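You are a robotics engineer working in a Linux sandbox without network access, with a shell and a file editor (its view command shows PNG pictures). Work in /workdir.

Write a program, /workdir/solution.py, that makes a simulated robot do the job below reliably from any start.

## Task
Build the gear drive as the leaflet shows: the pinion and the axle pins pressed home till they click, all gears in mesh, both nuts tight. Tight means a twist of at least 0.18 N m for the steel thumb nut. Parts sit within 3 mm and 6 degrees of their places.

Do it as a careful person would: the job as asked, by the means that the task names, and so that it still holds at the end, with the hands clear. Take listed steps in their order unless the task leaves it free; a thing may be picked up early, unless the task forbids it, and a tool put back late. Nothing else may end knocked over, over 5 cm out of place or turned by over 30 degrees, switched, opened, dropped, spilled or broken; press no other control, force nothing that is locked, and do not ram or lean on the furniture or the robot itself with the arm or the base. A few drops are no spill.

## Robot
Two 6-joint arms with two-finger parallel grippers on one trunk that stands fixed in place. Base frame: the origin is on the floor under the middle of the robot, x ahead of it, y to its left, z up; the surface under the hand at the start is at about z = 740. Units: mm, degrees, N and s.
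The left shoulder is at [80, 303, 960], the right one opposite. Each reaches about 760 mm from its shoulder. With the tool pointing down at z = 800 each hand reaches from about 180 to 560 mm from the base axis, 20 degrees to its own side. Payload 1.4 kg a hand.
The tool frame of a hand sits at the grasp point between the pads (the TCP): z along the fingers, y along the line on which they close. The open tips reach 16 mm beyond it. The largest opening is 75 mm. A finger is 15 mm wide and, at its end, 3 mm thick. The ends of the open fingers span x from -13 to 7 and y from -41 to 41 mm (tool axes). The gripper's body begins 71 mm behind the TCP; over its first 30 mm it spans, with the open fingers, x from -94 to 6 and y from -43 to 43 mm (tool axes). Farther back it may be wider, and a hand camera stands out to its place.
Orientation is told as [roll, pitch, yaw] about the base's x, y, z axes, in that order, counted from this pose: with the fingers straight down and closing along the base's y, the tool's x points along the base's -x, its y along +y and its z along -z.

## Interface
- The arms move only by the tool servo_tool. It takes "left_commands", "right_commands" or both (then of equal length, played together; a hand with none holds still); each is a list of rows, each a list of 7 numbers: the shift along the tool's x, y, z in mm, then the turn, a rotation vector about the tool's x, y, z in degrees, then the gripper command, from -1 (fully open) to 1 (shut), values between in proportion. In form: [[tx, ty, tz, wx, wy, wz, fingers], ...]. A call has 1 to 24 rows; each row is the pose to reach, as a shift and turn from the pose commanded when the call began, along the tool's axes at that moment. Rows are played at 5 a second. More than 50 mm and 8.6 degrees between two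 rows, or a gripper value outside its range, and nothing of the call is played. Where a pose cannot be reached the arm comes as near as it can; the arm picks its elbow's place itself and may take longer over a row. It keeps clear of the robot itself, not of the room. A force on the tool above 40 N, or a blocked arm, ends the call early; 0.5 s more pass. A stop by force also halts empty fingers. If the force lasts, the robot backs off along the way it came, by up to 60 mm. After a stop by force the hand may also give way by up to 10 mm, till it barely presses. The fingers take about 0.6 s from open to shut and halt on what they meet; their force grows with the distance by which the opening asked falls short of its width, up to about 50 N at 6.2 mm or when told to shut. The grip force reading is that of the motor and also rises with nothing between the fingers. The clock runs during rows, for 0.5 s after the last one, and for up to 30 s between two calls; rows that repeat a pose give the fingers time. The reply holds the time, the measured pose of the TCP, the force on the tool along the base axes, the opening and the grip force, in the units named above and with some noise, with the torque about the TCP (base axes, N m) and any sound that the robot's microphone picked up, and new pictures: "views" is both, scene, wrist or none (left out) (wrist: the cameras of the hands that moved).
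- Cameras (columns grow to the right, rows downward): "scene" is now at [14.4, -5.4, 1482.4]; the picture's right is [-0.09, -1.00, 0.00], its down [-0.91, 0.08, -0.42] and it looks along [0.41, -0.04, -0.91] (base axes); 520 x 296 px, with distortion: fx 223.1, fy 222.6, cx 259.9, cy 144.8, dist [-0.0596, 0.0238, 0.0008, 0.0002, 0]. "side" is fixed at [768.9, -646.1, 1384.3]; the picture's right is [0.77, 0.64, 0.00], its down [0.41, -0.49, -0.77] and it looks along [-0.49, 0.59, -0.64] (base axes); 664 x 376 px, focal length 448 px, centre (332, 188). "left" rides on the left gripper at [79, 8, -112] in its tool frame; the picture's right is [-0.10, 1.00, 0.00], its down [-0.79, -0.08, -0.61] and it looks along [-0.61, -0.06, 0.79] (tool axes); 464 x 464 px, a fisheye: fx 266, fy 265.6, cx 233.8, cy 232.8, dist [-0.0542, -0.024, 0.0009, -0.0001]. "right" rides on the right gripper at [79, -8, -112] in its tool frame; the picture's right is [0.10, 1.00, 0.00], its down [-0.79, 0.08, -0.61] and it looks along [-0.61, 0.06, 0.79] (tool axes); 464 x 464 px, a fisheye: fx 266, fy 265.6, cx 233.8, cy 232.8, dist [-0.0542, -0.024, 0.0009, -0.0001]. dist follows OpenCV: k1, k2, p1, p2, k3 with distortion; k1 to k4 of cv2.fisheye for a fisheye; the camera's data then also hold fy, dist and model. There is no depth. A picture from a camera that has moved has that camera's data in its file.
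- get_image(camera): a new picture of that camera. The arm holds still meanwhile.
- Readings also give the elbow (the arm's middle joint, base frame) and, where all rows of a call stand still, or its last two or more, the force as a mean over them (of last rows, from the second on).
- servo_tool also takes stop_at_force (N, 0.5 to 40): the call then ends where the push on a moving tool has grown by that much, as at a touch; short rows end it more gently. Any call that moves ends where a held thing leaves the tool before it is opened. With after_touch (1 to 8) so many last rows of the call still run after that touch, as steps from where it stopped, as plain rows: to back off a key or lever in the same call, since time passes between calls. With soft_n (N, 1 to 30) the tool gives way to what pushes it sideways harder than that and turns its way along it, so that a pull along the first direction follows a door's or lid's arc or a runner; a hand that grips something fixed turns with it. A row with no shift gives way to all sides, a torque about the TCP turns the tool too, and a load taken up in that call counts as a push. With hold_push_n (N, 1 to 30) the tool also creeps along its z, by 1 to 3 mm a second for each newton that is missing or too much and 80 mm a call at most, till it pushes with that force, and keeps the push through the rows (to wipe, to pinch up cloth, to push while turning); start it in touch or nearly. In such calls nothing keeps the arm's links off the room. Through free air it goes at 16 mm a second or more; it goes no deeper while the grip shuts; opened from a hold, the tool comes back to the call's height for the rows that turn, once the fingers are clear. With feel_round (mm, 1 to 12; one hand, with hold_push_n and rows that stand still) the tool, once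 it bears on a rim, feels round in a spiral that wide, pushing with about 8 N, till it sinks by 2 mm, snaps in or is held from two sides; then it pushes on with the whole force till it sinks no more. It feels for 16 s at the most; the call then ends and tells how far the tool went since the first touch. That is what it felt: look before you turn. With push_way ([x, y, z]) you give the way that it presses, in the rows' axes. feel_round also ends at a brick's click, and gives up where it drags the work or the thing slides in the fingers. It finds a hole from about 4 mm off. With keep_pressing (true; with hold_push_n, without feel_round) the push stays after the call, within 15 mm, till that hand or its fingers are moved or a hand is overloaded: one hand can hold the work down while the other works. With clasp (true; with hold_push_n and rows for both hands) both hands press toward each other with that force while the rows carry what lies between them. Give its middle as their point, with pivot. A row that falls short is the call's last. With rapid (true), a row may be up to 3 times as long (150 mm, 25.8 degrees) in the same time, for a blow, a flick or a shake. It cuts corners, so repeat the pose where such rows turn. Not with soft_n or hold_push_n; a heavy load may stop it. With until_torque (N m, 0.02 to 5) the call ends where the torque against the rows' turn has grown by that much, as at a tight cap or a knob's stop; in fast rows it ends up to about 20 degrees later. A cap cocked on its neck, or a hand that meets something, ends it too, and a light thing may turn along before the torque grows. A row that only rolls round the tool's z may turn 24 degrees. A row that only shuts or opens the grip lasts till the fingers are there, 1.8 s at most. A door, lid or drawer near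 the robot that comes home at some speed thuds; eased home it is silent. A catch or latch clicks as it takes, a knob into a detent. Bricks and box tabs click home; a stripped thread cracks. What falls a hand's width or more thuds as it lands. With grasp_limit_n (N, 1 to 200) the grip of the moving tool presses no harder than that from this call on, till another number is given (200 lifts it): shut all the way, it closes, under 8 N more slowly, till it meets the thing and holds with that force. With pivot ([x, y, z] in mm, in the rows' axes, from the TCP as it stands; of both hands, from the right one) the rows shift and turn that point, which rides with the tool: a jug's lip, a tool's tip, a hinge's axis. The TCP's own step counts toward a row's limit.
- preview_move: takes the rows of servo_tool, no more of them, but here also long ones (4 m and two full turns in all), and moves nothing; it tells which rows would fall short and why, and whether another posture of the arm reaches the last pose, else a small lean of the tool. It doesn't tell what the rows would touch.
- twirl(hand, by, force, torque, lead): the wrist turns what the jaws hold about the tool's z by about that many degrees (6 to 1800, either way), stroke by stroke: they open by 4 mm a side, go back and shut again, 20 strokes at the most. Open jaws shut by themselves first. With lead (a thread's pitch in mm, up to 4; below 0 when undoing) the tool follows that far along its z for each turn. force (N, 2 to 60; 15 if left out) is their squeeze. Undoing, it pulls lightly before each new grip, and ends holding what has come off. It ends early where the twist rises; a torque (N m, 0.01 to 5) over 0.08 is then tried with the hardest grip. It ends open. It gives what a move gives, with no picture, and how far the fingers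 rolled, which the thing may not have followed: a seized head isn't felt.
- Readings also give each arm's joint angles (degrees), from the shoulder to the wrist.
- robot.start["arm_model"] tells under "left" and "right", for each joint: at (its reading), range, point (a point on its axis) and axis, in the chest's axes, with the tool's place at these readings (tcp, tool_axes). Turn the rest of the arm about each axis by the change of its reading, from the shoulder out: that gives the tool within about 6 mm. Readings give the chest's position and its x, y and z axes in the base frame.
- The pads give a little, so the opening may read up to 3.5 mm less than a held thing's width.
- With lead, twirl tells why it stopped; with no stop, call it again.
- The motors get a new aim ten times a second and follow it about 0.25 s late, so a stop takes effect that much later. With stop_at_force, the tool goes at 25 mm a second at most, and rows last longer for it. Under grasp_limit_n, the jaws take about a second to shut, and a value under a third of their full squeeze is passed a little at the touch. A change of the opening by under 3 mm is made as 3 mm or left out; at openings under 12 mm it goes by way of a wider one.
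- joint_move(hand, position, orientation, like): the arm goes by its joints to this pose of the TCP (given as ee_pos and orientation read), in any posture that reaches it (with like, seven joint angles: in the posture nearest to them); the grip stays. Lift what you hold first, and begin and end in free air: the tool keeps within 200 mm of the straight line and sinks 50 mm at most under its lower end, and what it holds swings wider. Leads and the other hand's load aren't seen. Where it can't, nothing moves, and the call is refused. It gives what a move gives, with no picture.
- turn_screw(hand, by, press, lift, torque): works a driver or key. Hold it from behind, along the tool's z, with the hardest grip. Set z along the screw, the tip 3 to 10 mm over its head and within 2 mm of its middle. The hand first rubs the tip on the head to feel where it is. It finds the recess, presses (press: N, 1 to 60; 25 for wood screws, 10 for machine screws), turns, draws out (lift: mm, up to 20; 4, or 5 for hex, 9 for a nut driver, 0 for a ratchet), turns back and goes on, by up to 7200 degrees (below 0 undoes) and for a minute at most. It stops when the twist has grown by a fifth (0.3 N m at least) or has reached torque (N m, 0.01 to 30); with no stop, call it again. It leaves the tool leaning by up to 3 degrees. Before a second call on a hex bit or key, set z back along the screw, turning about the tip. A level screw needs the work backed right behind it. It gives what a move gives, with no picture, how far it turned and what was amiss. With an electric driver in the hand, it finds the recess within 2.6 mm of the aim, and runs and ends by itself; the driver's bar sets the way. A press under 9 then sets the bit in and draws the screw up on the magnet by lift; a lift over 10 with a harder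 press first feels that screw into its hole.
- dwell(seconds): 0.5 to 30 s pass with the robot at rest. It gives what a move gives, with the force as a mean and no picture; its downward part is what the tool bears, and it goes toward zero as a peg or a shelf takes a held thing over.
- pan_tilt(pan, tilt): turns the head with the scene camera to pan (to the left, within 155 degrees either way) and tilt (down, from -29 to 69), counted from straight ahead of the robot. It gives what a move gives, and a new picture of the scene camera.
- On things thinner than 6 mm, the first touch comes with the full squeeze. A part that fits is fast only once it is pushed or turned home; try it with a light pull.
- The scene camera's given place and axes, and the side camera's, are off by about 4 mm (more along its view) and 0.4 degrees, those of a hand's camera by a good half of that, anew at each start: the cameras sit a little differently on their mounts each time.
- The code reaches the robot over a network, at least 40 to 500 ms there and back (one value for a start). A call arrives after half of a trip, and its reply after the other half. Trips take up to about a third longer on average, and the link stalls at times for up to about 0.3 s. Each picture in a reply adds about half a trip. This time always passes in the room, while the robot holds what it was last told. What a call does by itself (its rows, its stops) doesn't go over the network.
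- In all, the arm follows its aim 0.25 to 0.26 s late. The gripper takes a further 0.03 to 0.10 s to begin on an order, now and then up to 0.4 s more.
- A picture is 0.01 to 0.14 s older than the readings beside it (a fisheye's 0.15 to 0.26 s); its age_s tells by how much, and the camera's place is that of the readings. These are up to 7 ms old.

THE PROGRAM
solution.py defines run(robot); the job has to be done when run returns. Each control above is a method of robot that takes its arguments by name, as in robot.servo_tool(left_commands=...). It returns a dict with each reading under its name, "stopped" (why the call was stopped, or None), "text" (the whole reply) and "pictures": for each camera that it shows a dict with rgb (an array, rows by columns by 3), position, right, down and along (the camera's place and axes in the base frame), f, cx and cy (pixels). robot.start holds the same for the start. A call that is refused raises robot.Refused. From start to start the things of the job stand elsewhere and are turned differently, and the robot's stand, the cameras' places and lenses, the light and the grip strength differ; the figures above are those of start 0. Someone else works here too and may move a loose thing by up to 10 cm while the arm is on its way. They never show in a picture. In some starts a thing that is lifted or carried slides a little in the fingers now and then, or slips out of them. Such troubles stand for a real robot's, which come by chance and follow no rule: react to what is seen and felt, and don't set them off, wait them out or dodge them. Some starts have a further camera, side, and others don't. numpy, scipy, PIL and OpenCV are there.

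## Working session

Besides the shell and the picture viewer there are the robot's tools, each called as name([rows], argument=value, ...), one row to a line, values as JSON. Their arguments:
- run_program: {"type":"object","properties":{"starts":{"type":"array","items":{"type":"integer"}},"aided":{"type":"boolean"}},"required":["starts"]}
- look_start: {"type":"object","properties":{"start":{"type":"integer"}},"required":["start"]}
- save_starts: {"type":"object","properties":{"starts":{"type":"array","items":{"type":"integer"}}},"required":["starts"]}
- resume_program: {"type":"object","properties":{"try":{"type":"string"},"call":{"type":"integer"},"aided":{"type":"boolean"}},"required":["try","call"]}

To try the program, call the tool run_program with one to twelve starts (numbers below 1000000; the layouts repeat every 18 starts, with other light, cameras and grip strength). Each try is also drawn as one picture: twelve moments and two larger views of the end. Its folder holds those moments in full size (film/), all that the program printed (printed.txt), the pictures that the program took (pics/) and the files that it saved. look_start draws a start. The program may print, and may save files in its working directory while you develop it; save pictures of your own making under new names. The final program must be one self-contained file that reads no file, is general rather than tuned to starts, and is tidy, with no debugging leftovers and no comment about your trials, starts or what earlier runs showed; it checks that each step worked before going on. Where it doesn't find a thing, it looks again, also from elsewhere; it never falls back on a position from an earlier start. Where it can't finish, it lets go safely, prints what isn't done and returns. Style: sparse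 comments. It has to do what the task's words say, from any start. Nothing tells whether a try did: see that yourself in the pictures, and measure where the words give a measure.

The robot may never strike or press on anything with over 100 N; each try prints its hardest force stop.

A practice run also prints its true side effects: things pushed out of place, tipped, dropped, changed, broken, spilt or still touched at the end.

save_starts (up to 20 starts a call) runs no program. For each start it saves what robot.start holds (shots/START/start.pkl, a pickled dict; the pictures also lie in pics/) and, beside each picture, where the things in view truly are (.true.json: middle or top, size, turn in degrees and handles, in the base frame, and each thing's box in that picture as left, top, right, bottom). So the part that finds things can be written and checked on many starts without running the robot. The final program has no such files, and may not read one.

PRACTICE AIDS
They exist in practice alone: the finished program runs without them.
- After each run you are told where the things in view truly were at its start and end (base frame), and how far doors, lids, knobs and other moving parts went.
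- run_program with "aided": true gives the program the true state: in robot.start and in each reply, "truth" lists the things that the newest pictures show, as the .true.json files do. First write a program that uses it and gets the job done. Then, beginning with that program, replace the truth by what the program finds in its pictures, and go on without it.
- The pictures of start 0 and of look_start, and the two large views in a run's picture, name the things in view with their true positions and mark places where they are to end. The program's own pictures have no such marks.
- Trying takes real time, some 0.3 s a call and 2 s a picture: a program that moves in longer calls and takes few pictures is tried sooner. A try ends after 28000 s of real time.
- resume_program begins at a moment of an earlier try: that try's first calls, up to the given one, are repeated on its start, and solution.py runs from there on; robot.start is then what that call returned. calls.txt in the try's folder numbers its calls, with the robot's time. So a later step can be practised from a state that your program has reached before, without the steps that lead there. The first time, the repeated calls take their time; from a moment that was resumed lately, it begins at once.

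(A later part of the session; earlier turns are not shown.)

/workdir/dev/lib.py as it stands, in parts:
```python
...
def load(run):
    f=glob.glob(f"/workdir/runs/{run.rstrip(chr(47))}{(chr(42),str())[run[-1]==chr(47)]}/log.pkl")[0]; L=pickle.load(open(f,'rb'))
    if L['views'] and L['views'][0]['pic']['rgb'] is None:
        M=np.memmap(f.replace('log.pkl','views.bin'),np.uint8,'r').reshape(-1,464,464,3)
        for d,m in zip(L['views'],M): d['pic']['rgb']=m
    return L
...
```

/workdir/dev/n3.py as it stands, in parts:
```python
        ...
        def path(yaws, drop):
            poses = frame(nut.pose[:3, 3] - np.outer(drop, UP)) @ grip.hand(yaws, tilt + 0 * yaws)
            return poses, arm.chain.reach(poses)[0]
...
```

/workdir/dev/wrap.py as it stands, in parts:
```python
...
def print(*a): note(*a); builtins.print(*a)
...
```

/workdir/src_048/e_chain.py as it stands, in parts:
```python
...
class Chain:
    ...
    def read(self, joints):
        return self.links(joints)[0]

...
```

View /workdir/v/ends.png

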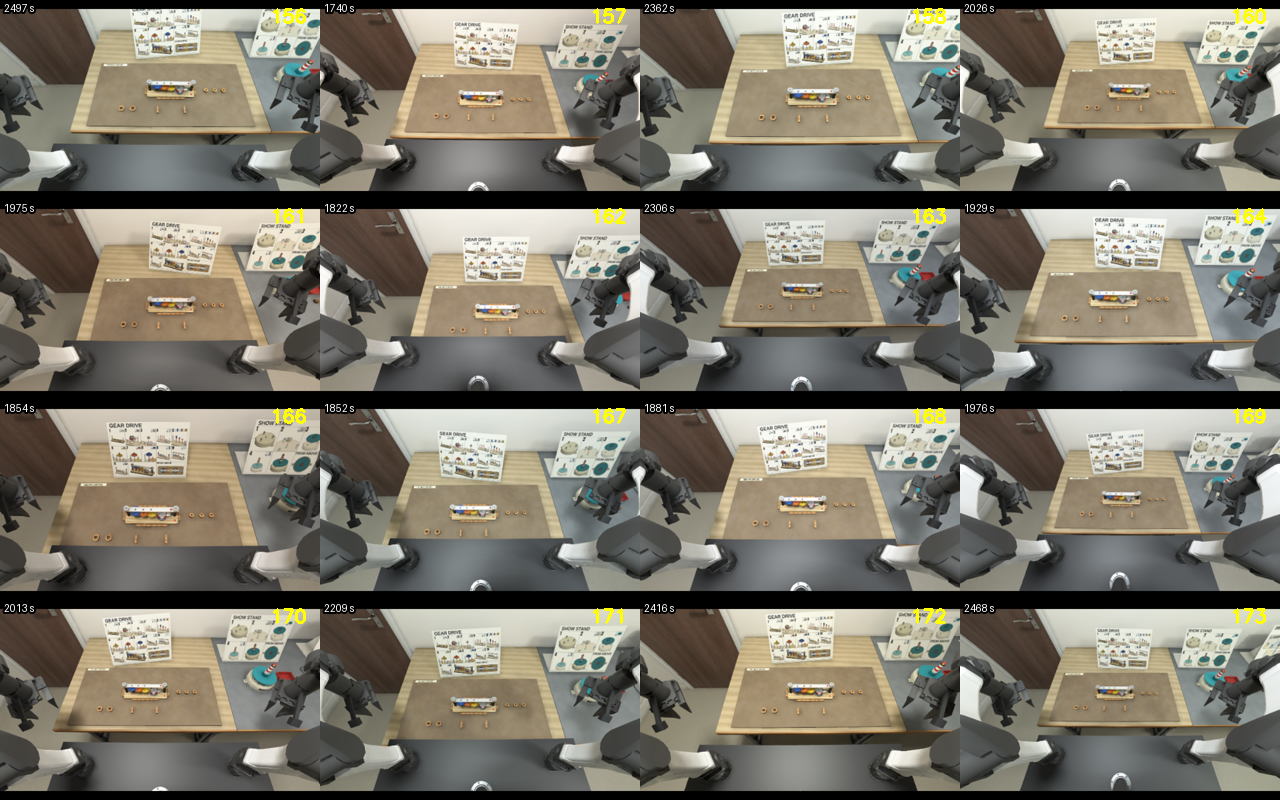

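```bash
cd /workdir && cat > dev/y20.py <<'E'
import glob,sys,os
for d in sys.argv[1:]:
    C=[(int(l.split()[0]),float(l.split()[1]),l.split()[3]) for l in open(d+'/calls.txt')]
    J=[(n,t) for n,t,k in C if k=='joint_move' and n>3]
    pairs=[(a[0],round(a[1])) for a,b in zip(J,J[1:]) if b[0]-a[0]<=4]
    print(os.path.basename(d),'joint moves',len(J),'close pairs',pairs)
E
echo "check of the method on the logged run (known slips: 151 call 459, 152 call 74)"; python3 dev/y20.py runs/048_start*; echo; python3 dev/y20.py runs/049_start* runs/050_start*
```

```text
check of the method on the logged run (known slips: 151 call 459, 152 call 74)
048_start150 joint moves 10 close pairs [(351, 917)]
048_start151 joint moves 12 close pairs [(366, 875), (459, 1088)]
048_start152 joint moves 21 close pairs [(74, 208), (966, 2591)]
048_start153 joint moves 12 close pairs [(390, 992)]
048_start154 joint moves 11 close pairs []
048_start155 joint moves 12 close pairs [(541, 1245)]
048_start159 joint moves 15 close pairs [(372, 942)]
048_start165 joint moves 15 close pairs [(407, 969)]

049_start156 joint moves 15 close pairs [(475, 1262)]
049_start157 joint moves 11 close pairs []
049_start158 joint moves 17 close pairs [(224, 532), (527, 1267)]
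049_start160 joint moves 11 close pairs [(363, 913)]
049_start161 joint moves 12 close pairs [(328, 822), (411, 1019)]
049_start162 joint moves 11 close pairs [(361, 877)]
049_start163 joint moves 18 close pairs [(444, 1106), (548, 1370)]
049_start164 joint moves 10 close pairs []
050_start166 joint moves 15 close pairs [(424, 1018)]
050_start167 joint moves 14 close pairs [(476, 1132)]
050_start168 joint moves 11 close pairs [(376, 911)]
050_start169 joint moves 14 close pairs [(353, 843), (445, 1058)]
050_start170 joint moves 16 close pairs [(892, 2002)]
050_start171 joint moves 19 close pairs [(72, 190), (358, 882)]
050_start172 joint moves 20 close pairs [(401, 987), (405, 1000), (529, 1297)]
050_start173 joint moves 13 close pairs [(521, 1329), (628, 1596)]
```

```bash
cd /workdir && cat > dev/y21.py <<'E'
import glob,sys,os,cv2,numpy as np
rows=[]
for d in sorted(glob.glob('runs/049_start*')+glob.glob('runs/050_start*')):
    C=[(int(l.split()[0]),float(l.split()[1]),l.split()[3]) for l in open(d+'/calls.txt')]
    J=[n for n,t,k in C if k=='joint_move' and n>3]
    P=sorted((int(os.path.basename(f).split('_')[0]),f) for f in glob.glob(d+'/pics/*.png'))
    for a,b in zip(J,J[1:]):
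        between=[n for n,f in P if a<n<b]
        if b-a<=4: print(d[-3:],a,b,'pictures between',between)
        if b-a<=4 and not between:
            sel=[p for p in P if p[0]<a][-2:]+[p for p in P if p[0]>a][:4]
            ims=[]
            for n,f in sel:
                im=cv2.resize(cv2.imread(f)[40:400,52:412],(213,213),interpolation=cv2.INTER_AREA)
                cv2.putText(im,f'{d[-3:]} {n}{f.split("_")[-1][0]} ({a})',(4,14),0,0.45,(255,255,0),1); ims.append(im)
            ims+=[np.zeros((213,213,3),np.uint8)]*(6-len(ims)); rows.append(np.hstack(ims))
print(len(rows))
cv2.imwrite('v/stops.png',np.vstack(rows))
E
python3 dev/y21.py
```

```text
156 475 479 pictures between [478]
158 224 227 pictures between []
158 527 531 pictures between [528]
160 363 367 pictures between [366]
161 328 331 pictures between [330]
161 411 415 pictures between [414]
162 361 364 pictures between [363]
163 444 448 pictures between [445]
163 548 551 pictures between [549]
166 424 428 pictures between [425]
167 476 479 pictures between [478]
168 376 380 pictures between []
169 353 357 pictures between [354]
169 445 448 pictures between [447]
170 892 896 pictures between [895]
171 72 75 pictures between []
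171 358 361 pictures between [359, 360]
172 401 405 pictures between [402]
172 405 409 pictures between [406]
172 529 532 pictures between []
173 521 525 pictures between [523]
173 628 632 pictures between [630]
4
```

View /workdir/v/stops.png

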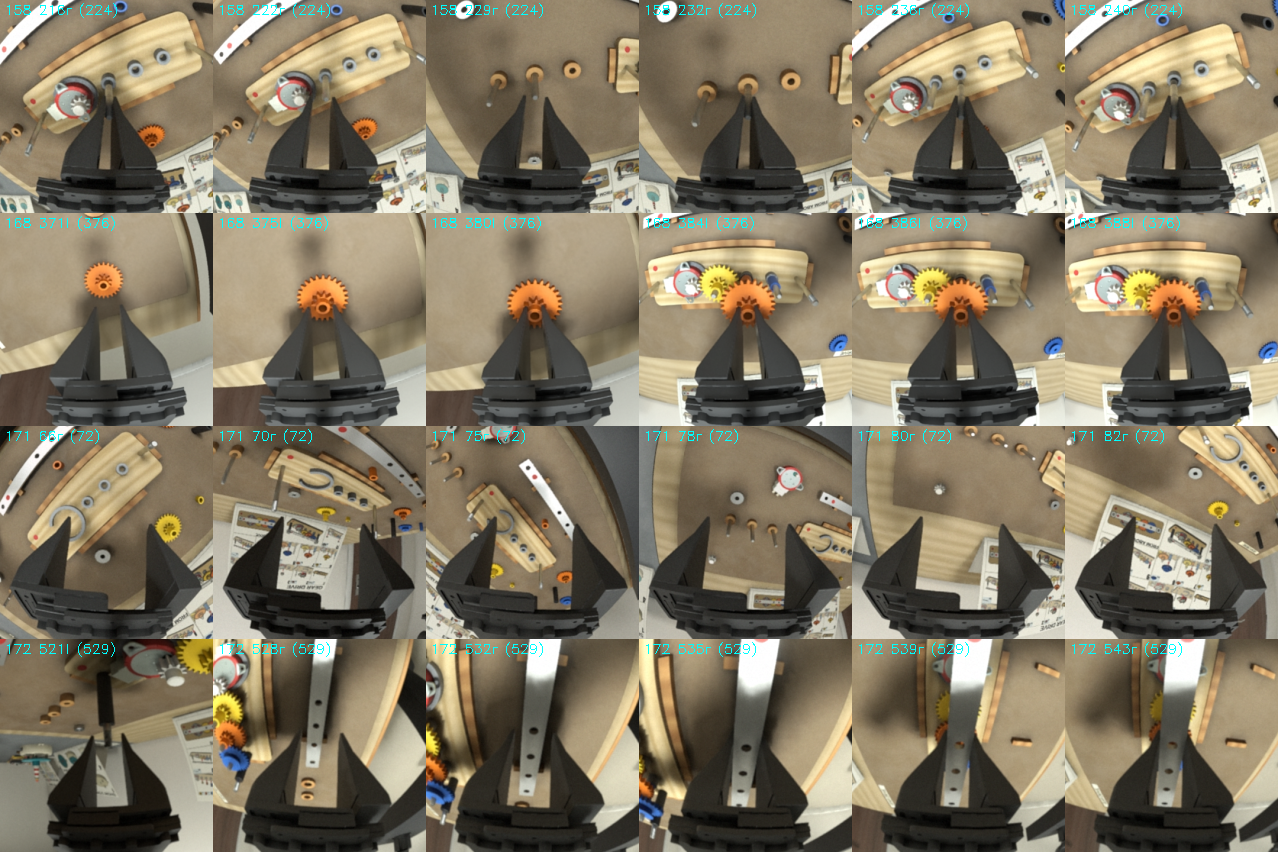

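```bash
cd /workdir && ls runs/050_start168/pics/*.png | xargs -n1 basename | sort -n | tr '\n' ' ' | cut -c1-2600; echo; grep -n joint_move runs/050_start168/calls.txt | cut -d: -f2 | tr '\n' ';'; echo; python3 - <<'E'
exec(open('/workdir/dev/lib.py').read())
import glob,os
L=load('048_start151/')
v=[d['call'] for d in L['views']]
p=sorted(int(os.path.basename(f).split('_')[0]) for f in glob.glob('/workdir/runs/048_start151/pics/*.png'))
print(len(v),len(p)); print(v[:12],v[-5:]); print(p[:18],p[-5:])
E
```

```text
000_left.png 000_right.png 000_scene.png 000_side.png 003_scene.png 006_left.png 008_left.png 011_left.png 014_left.png 018_left.png 021_left.png 027_left.png 031_left.png 033_left.png 036_left.png 039_left.png 041_left.png 047_right.png 049_right.png 052_right.png 056_right.png 060_right.png 064_right.png 068_right.png 072_right.png 076_right.png 078_right.png 081_right.png 083_right.png 087_right.png 093_right.png 098_right.png 104_right.png 109_right.png 113_right.png 119_right.png 123_right.png 127_right.png 132_right.png 135_right.png 141_right.png 148_right.png 155_right.png 158_right.png 160_right.png 165_right.png 168_right.png 172_right.png 175_right.png 176_right.png 180_right.png 187_right.png 189_right.png 192_right.png 196_right.png 200_right.png 202_right.png 205_right.png 211_right.png 213_right.png 217_right.png 221_right.png 227_right.png 230_right.png 232_right.png 238_right.png 244_left.png 248_left.png 252_left.png 256_left.png 259_left.png 260_left.png 262_left.png 269_left.png 272_left.png 276_left.png 280_left.png 283_left.png 285_left.png 291_left.png 297_left.png 300_left.png 303_left.png 314_left.png 319_left.png 321_left.png 326_left.png 331_left.png 333_left.png 337_left.png 342_left.png 344_left.png 348_left.png 352_left.png 356_left.png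 360_left.png 364_left.png 369_left.png 371_left.png 375_left.png 380_left.png 384_left.png 386_left.png 388_left.png 394_left.png 396_left.png 402_left.png 405_left.png 409_left.png 412_left.png 419_left.png 424_left.png 428_right.png 432_left.png 435_left.png 439_left.png 443_left.png 446_left.png 449_left.png 454_left.png 458_left.png 461_left.png 467_left.png 471_left.png 473_left.png 475_left.png 481_left.png 483_left.png 487_left.png 490_left.png 493_left.png 498_left.png 500_left.png 507_left.png 512_right.png 514_right.png 519_left.png 523_left.png 527_left.png 533_left.png 535_left.png 540_left.png 545_left.png 547_left.png 556_left.png 563_left.png 570_left.png 577_left.png 585_left.png 593_left.png 604_left.png 613_left.png 620_left.png 627_left.png 634_left.png 643_left.png 650_left.png 661_left.png 670_left.png 682_right.png 684_right.png 687_right.png 690_right.png 694_right.png 697_right.png 702_right.png 707_right.png 710_right.png 719_right.png 730_right.png 737_right.png 743_right.png 750_right.png 756_right.png 762_right.png 770_right.png 776_right.png 783_right.png 789_right.png 795_right.png 802_right.png 809_right.png 815_right.png 823_right.png 835_right.png 

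1 1.6 s joint_move;2 3.2 s joint_move;33 84.9 s joint_move;203 505.4 s joint_move;294 720.3 s joint_move;376 911.4 s joint_move;380 926.6 s joint_move;456 1107.0 s joint_move;462 1124.0 s joint_move;608 1487.0 s joint_move;620 1511.2 s joint_move;756 1850.3 s joint_move;773 1881.0 s joint_move;
183 194
[5, 7, 9, 11, 14, 16, 18, 21, 23, 25, 27, 29] [779, 786, 793, 800, 817]
[0, 0, 0, 0, 3, 6, 8, 11, 14, 18, 21, 24, 28, 31, 33, 36, 38, 44] [843, 850, 858, 865, 882]
```

```bash
cd /workdir && cat > dev/y22.py <<'E'
import glob,sys,os,cv2,numpy as np,itertools
def events(d):
    C=[(int(l.split()[0]),float(l.split()[1]),l.split()[3]) for l in open(d+'/calls.txt')]
    J=[n for n,t,k in C if k=='joint_move' and n>3][:-1]
    P=sorted((int(os.path.basename(f).split('_')[0]),f) for f in glob.glob(d+'/pics/*.png')); P=[p for p in P if p[0]>3]
    side=lambda p:p[1].split('_')[-1][0]
    S=[(a[0],b[0]) for a,b in zip(P,P[1:]) if side(a)!=side(b)]
    best=None
    for comb in itertools.combinations(range(len(J)),len(S)):
        x=np.array([0]+[J[i] for i in comb]+[C[-1][0]-8]); y=np.array([0]+[(a+b)/2 for a,b in S]+[P[-1][0]])
        dx,dy=np.diff(x),np.diff(y); c=(((dy-dx*y[-1]/x[-1])**2)/(dx+25)).sum()
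        if best is None or c<best[0]: best=(c,comb,x,y)
    c,comb,x,y=best
    extra=[(J[i],int(np.interp(J[i],x,y))) for i in range(len(J)) if i not in comb]
    return J,extra,P
if __name__=='__main__':
    for d in sys.argv[1:]:
        J,extra,P=events(d)
        print(os.path.basename(d),[(n,p,'pair' if any(0<m-n<=4 for m in J) else '') for n,p in extra])
E
python3 dev/y22.py runs/048_start15[12] runs/049_start* runs/050_start*
```

```text
048_start151 [(459, 513, 'pair'), (462, 516, ''), (615, 668, ''), (797, 866, '')]
048_start152 [(74, 98, 'pair'), (77, 102, ''), (146, 183, ''), (749, 827, ''), (908, 987, ''), (966, 1040, '')]
049_start156 [(316, 365, ''), (415, 470, ''), (766, 839, ''), (801, 876, ''), (966, 1042, '')]
049_start157 [(67, 82, ''), (579, 633, ''), (741, 808, '')]
049_start158 [(224, 262, 'pair'), (227, 265, ''), (256, 299, ''), (784, 844, ''), (979, 1053, '')]
049_start160 [(75, 94, ''), (628, 683, ''), (798, 869, '')]
049_start161 [(328, 377, 'pair'), (331, 380, ''), (637, 696, ''), (782, 854, '')]
049_start162 [(364, 416, ''), (604, 675, ''), (729, 800, '')]
049_start163 [(548, 606, 'pair'), (551, 609, ''), (601, 661, ''), (730, 790, ''), (910, 982, ''), (920, 993, '')]
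049_start164 [(683, 752, ''), (822, 892, '')]
050_start166 [(313, 361, ''), (424, 478, 'pair'), (428, 482, ''), (583, 639, ''), (756, 827, '')]
050_start167 [(476, 532, 'pair'), (479, 535, ''), (629, 687, ''), (764, 835, '')]
050_start168 [(294, 338, ''), (620, 688, ''), (756, 825, '')]
050_start169 [(445, 499, 'pair'), (448, 502, ''), (462, 517, ''), (658, 716, ''), (825, 896, ''), (835, 907, '')]
050_start170 [(379, 429, ''), (720, 793, ''), (892, 960, '')]
050_start171 [(72, 94, 'pair'), (358, 408, 'pair'), (361, 411, ''), (731, 792, ''), (880, 953, '')]
050_start172 [(529, 587, 'pair'), (532, 590, ''), (817, 893, ''), (955, 1031, '')]
050_start173 [(212, 246, ''), (795, 861, ''), (972, 1047, '')]
```

```bash
cd /workdir && cat > dev/y23.py <<'E'
exec(open('dev/y22.py').read().split("if __name__")[0])
rows=[]
for d in sorted(glob.glob('runs/049_start*')+glob.glob('runs/050_start*')):
    J,extra,P=events(d)
    for n,p in extra:
        if any(0<m-n<=4 for m in J):
            ims=[]
            for k,f in [q for q in P if q[0]<p][-4:]+[q for q in P if q[0]>=p][:4]:
                im=cv2.resize(cv2.imread(f)[40:400,52:412],(200,200),interpolation=cv2.INTER_AREA)
                cv2.putText(im,f'{d[-3:]} {k}{f.split("_")[-1][0]}',(4,14),0,0.5,(255,255,0),1); ims.append(im)
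            rows.append(np.hstack(ims))
cv2.imwrite('v/stops1.png',np.vstack(rows[:5])); cv2.imwrite('v/stops2.png',np.vstack(rows[5:])); print(len(rows))
E
python3 dev/y23.py
```

```text
9
```

View /workdir/v/stops1.png

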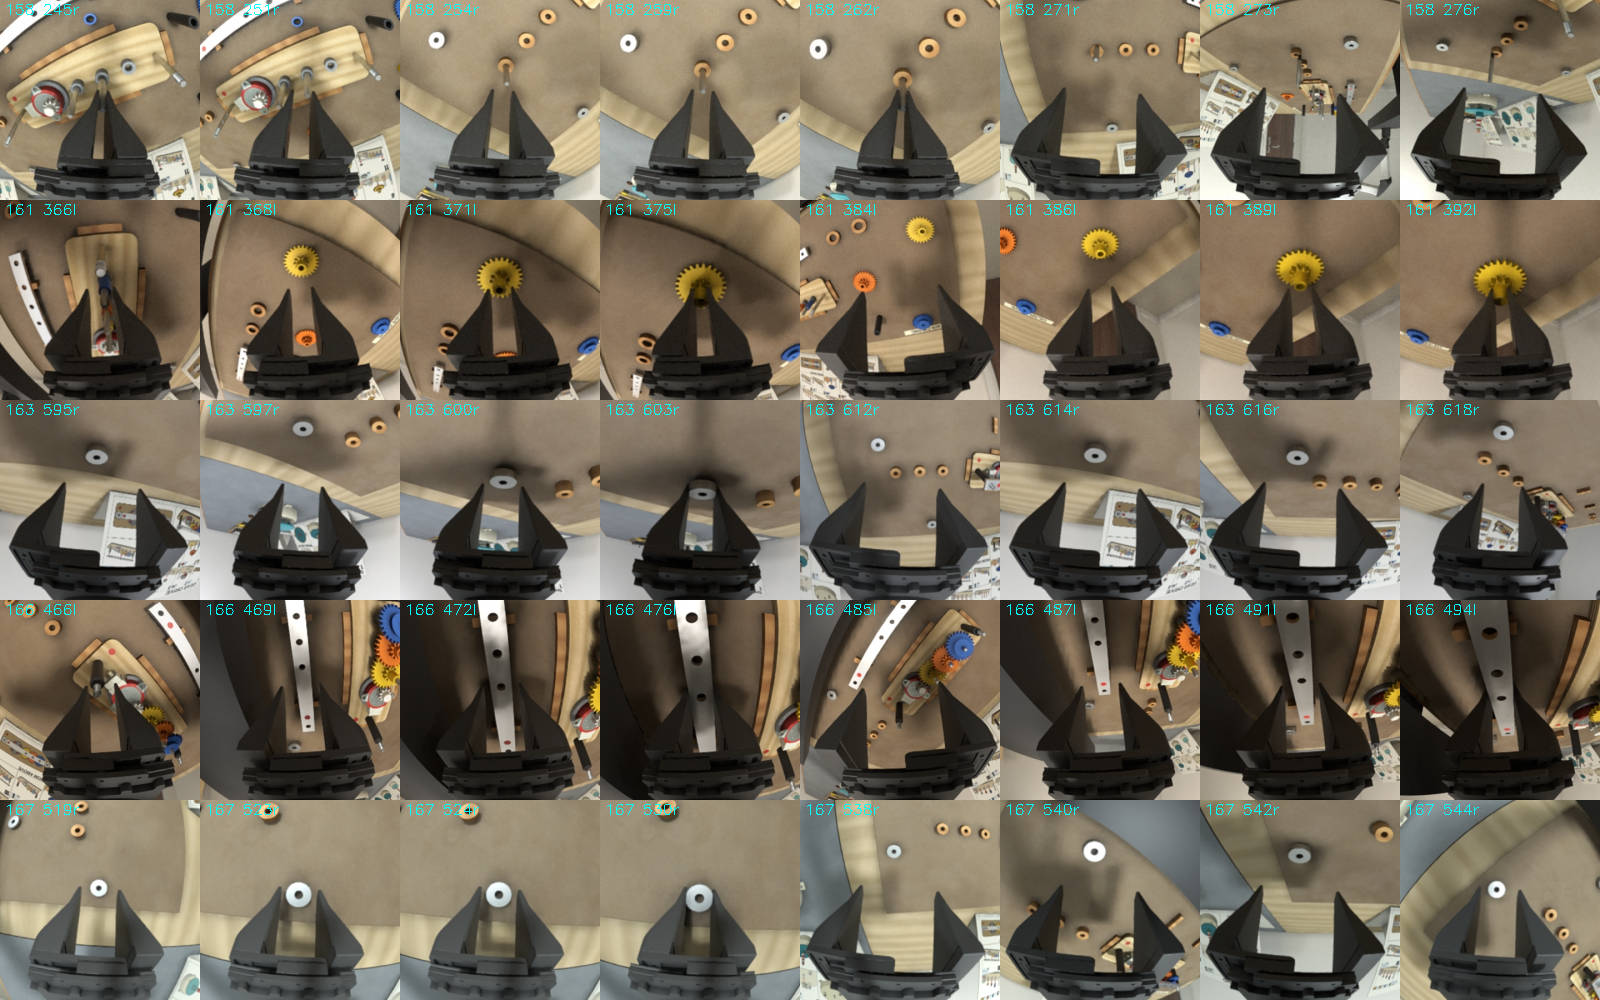

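View /workdir/v/stops2.png

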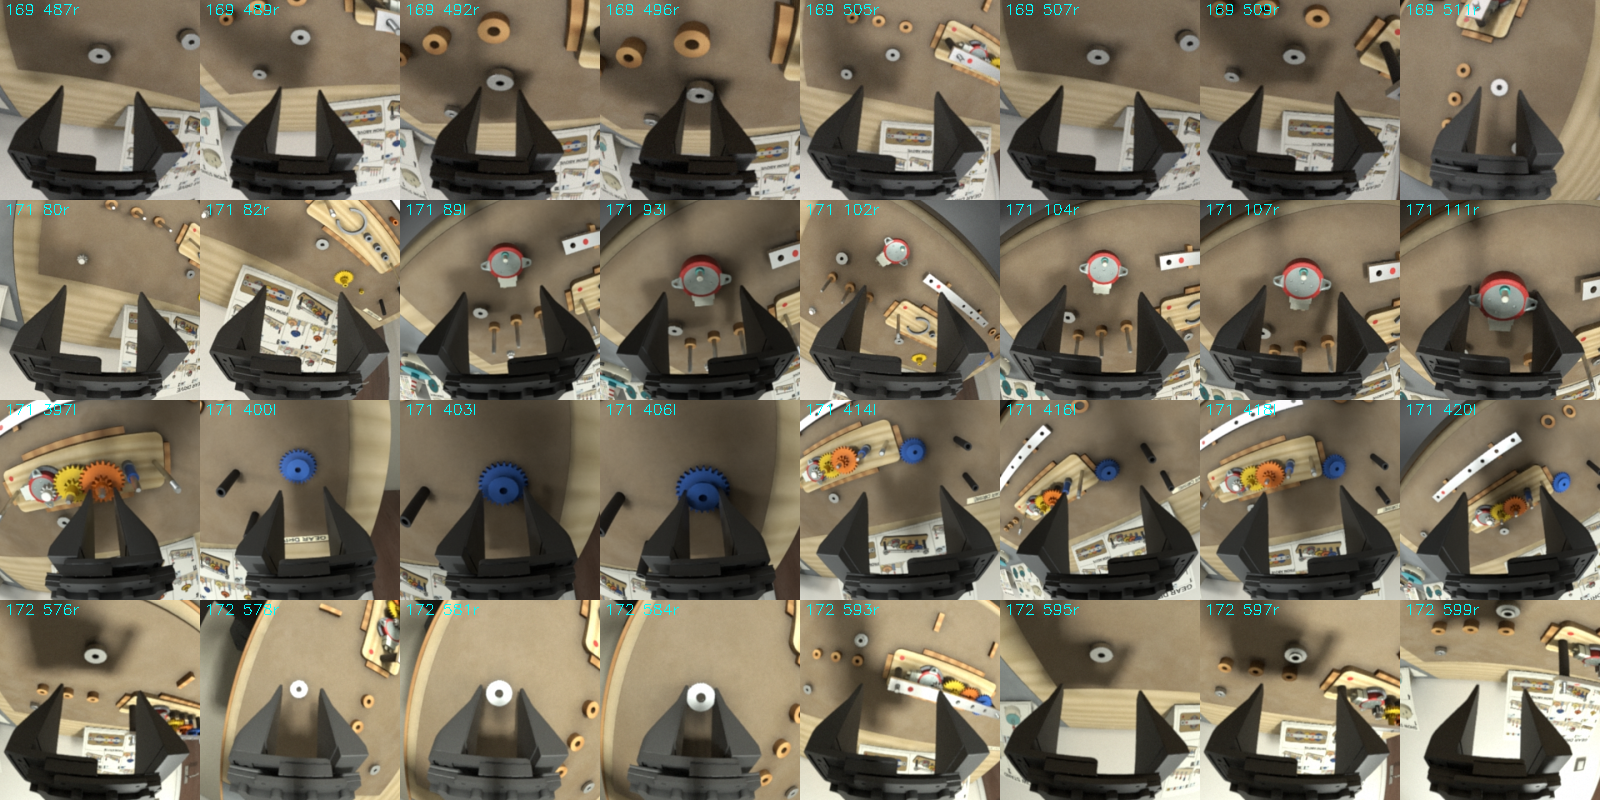

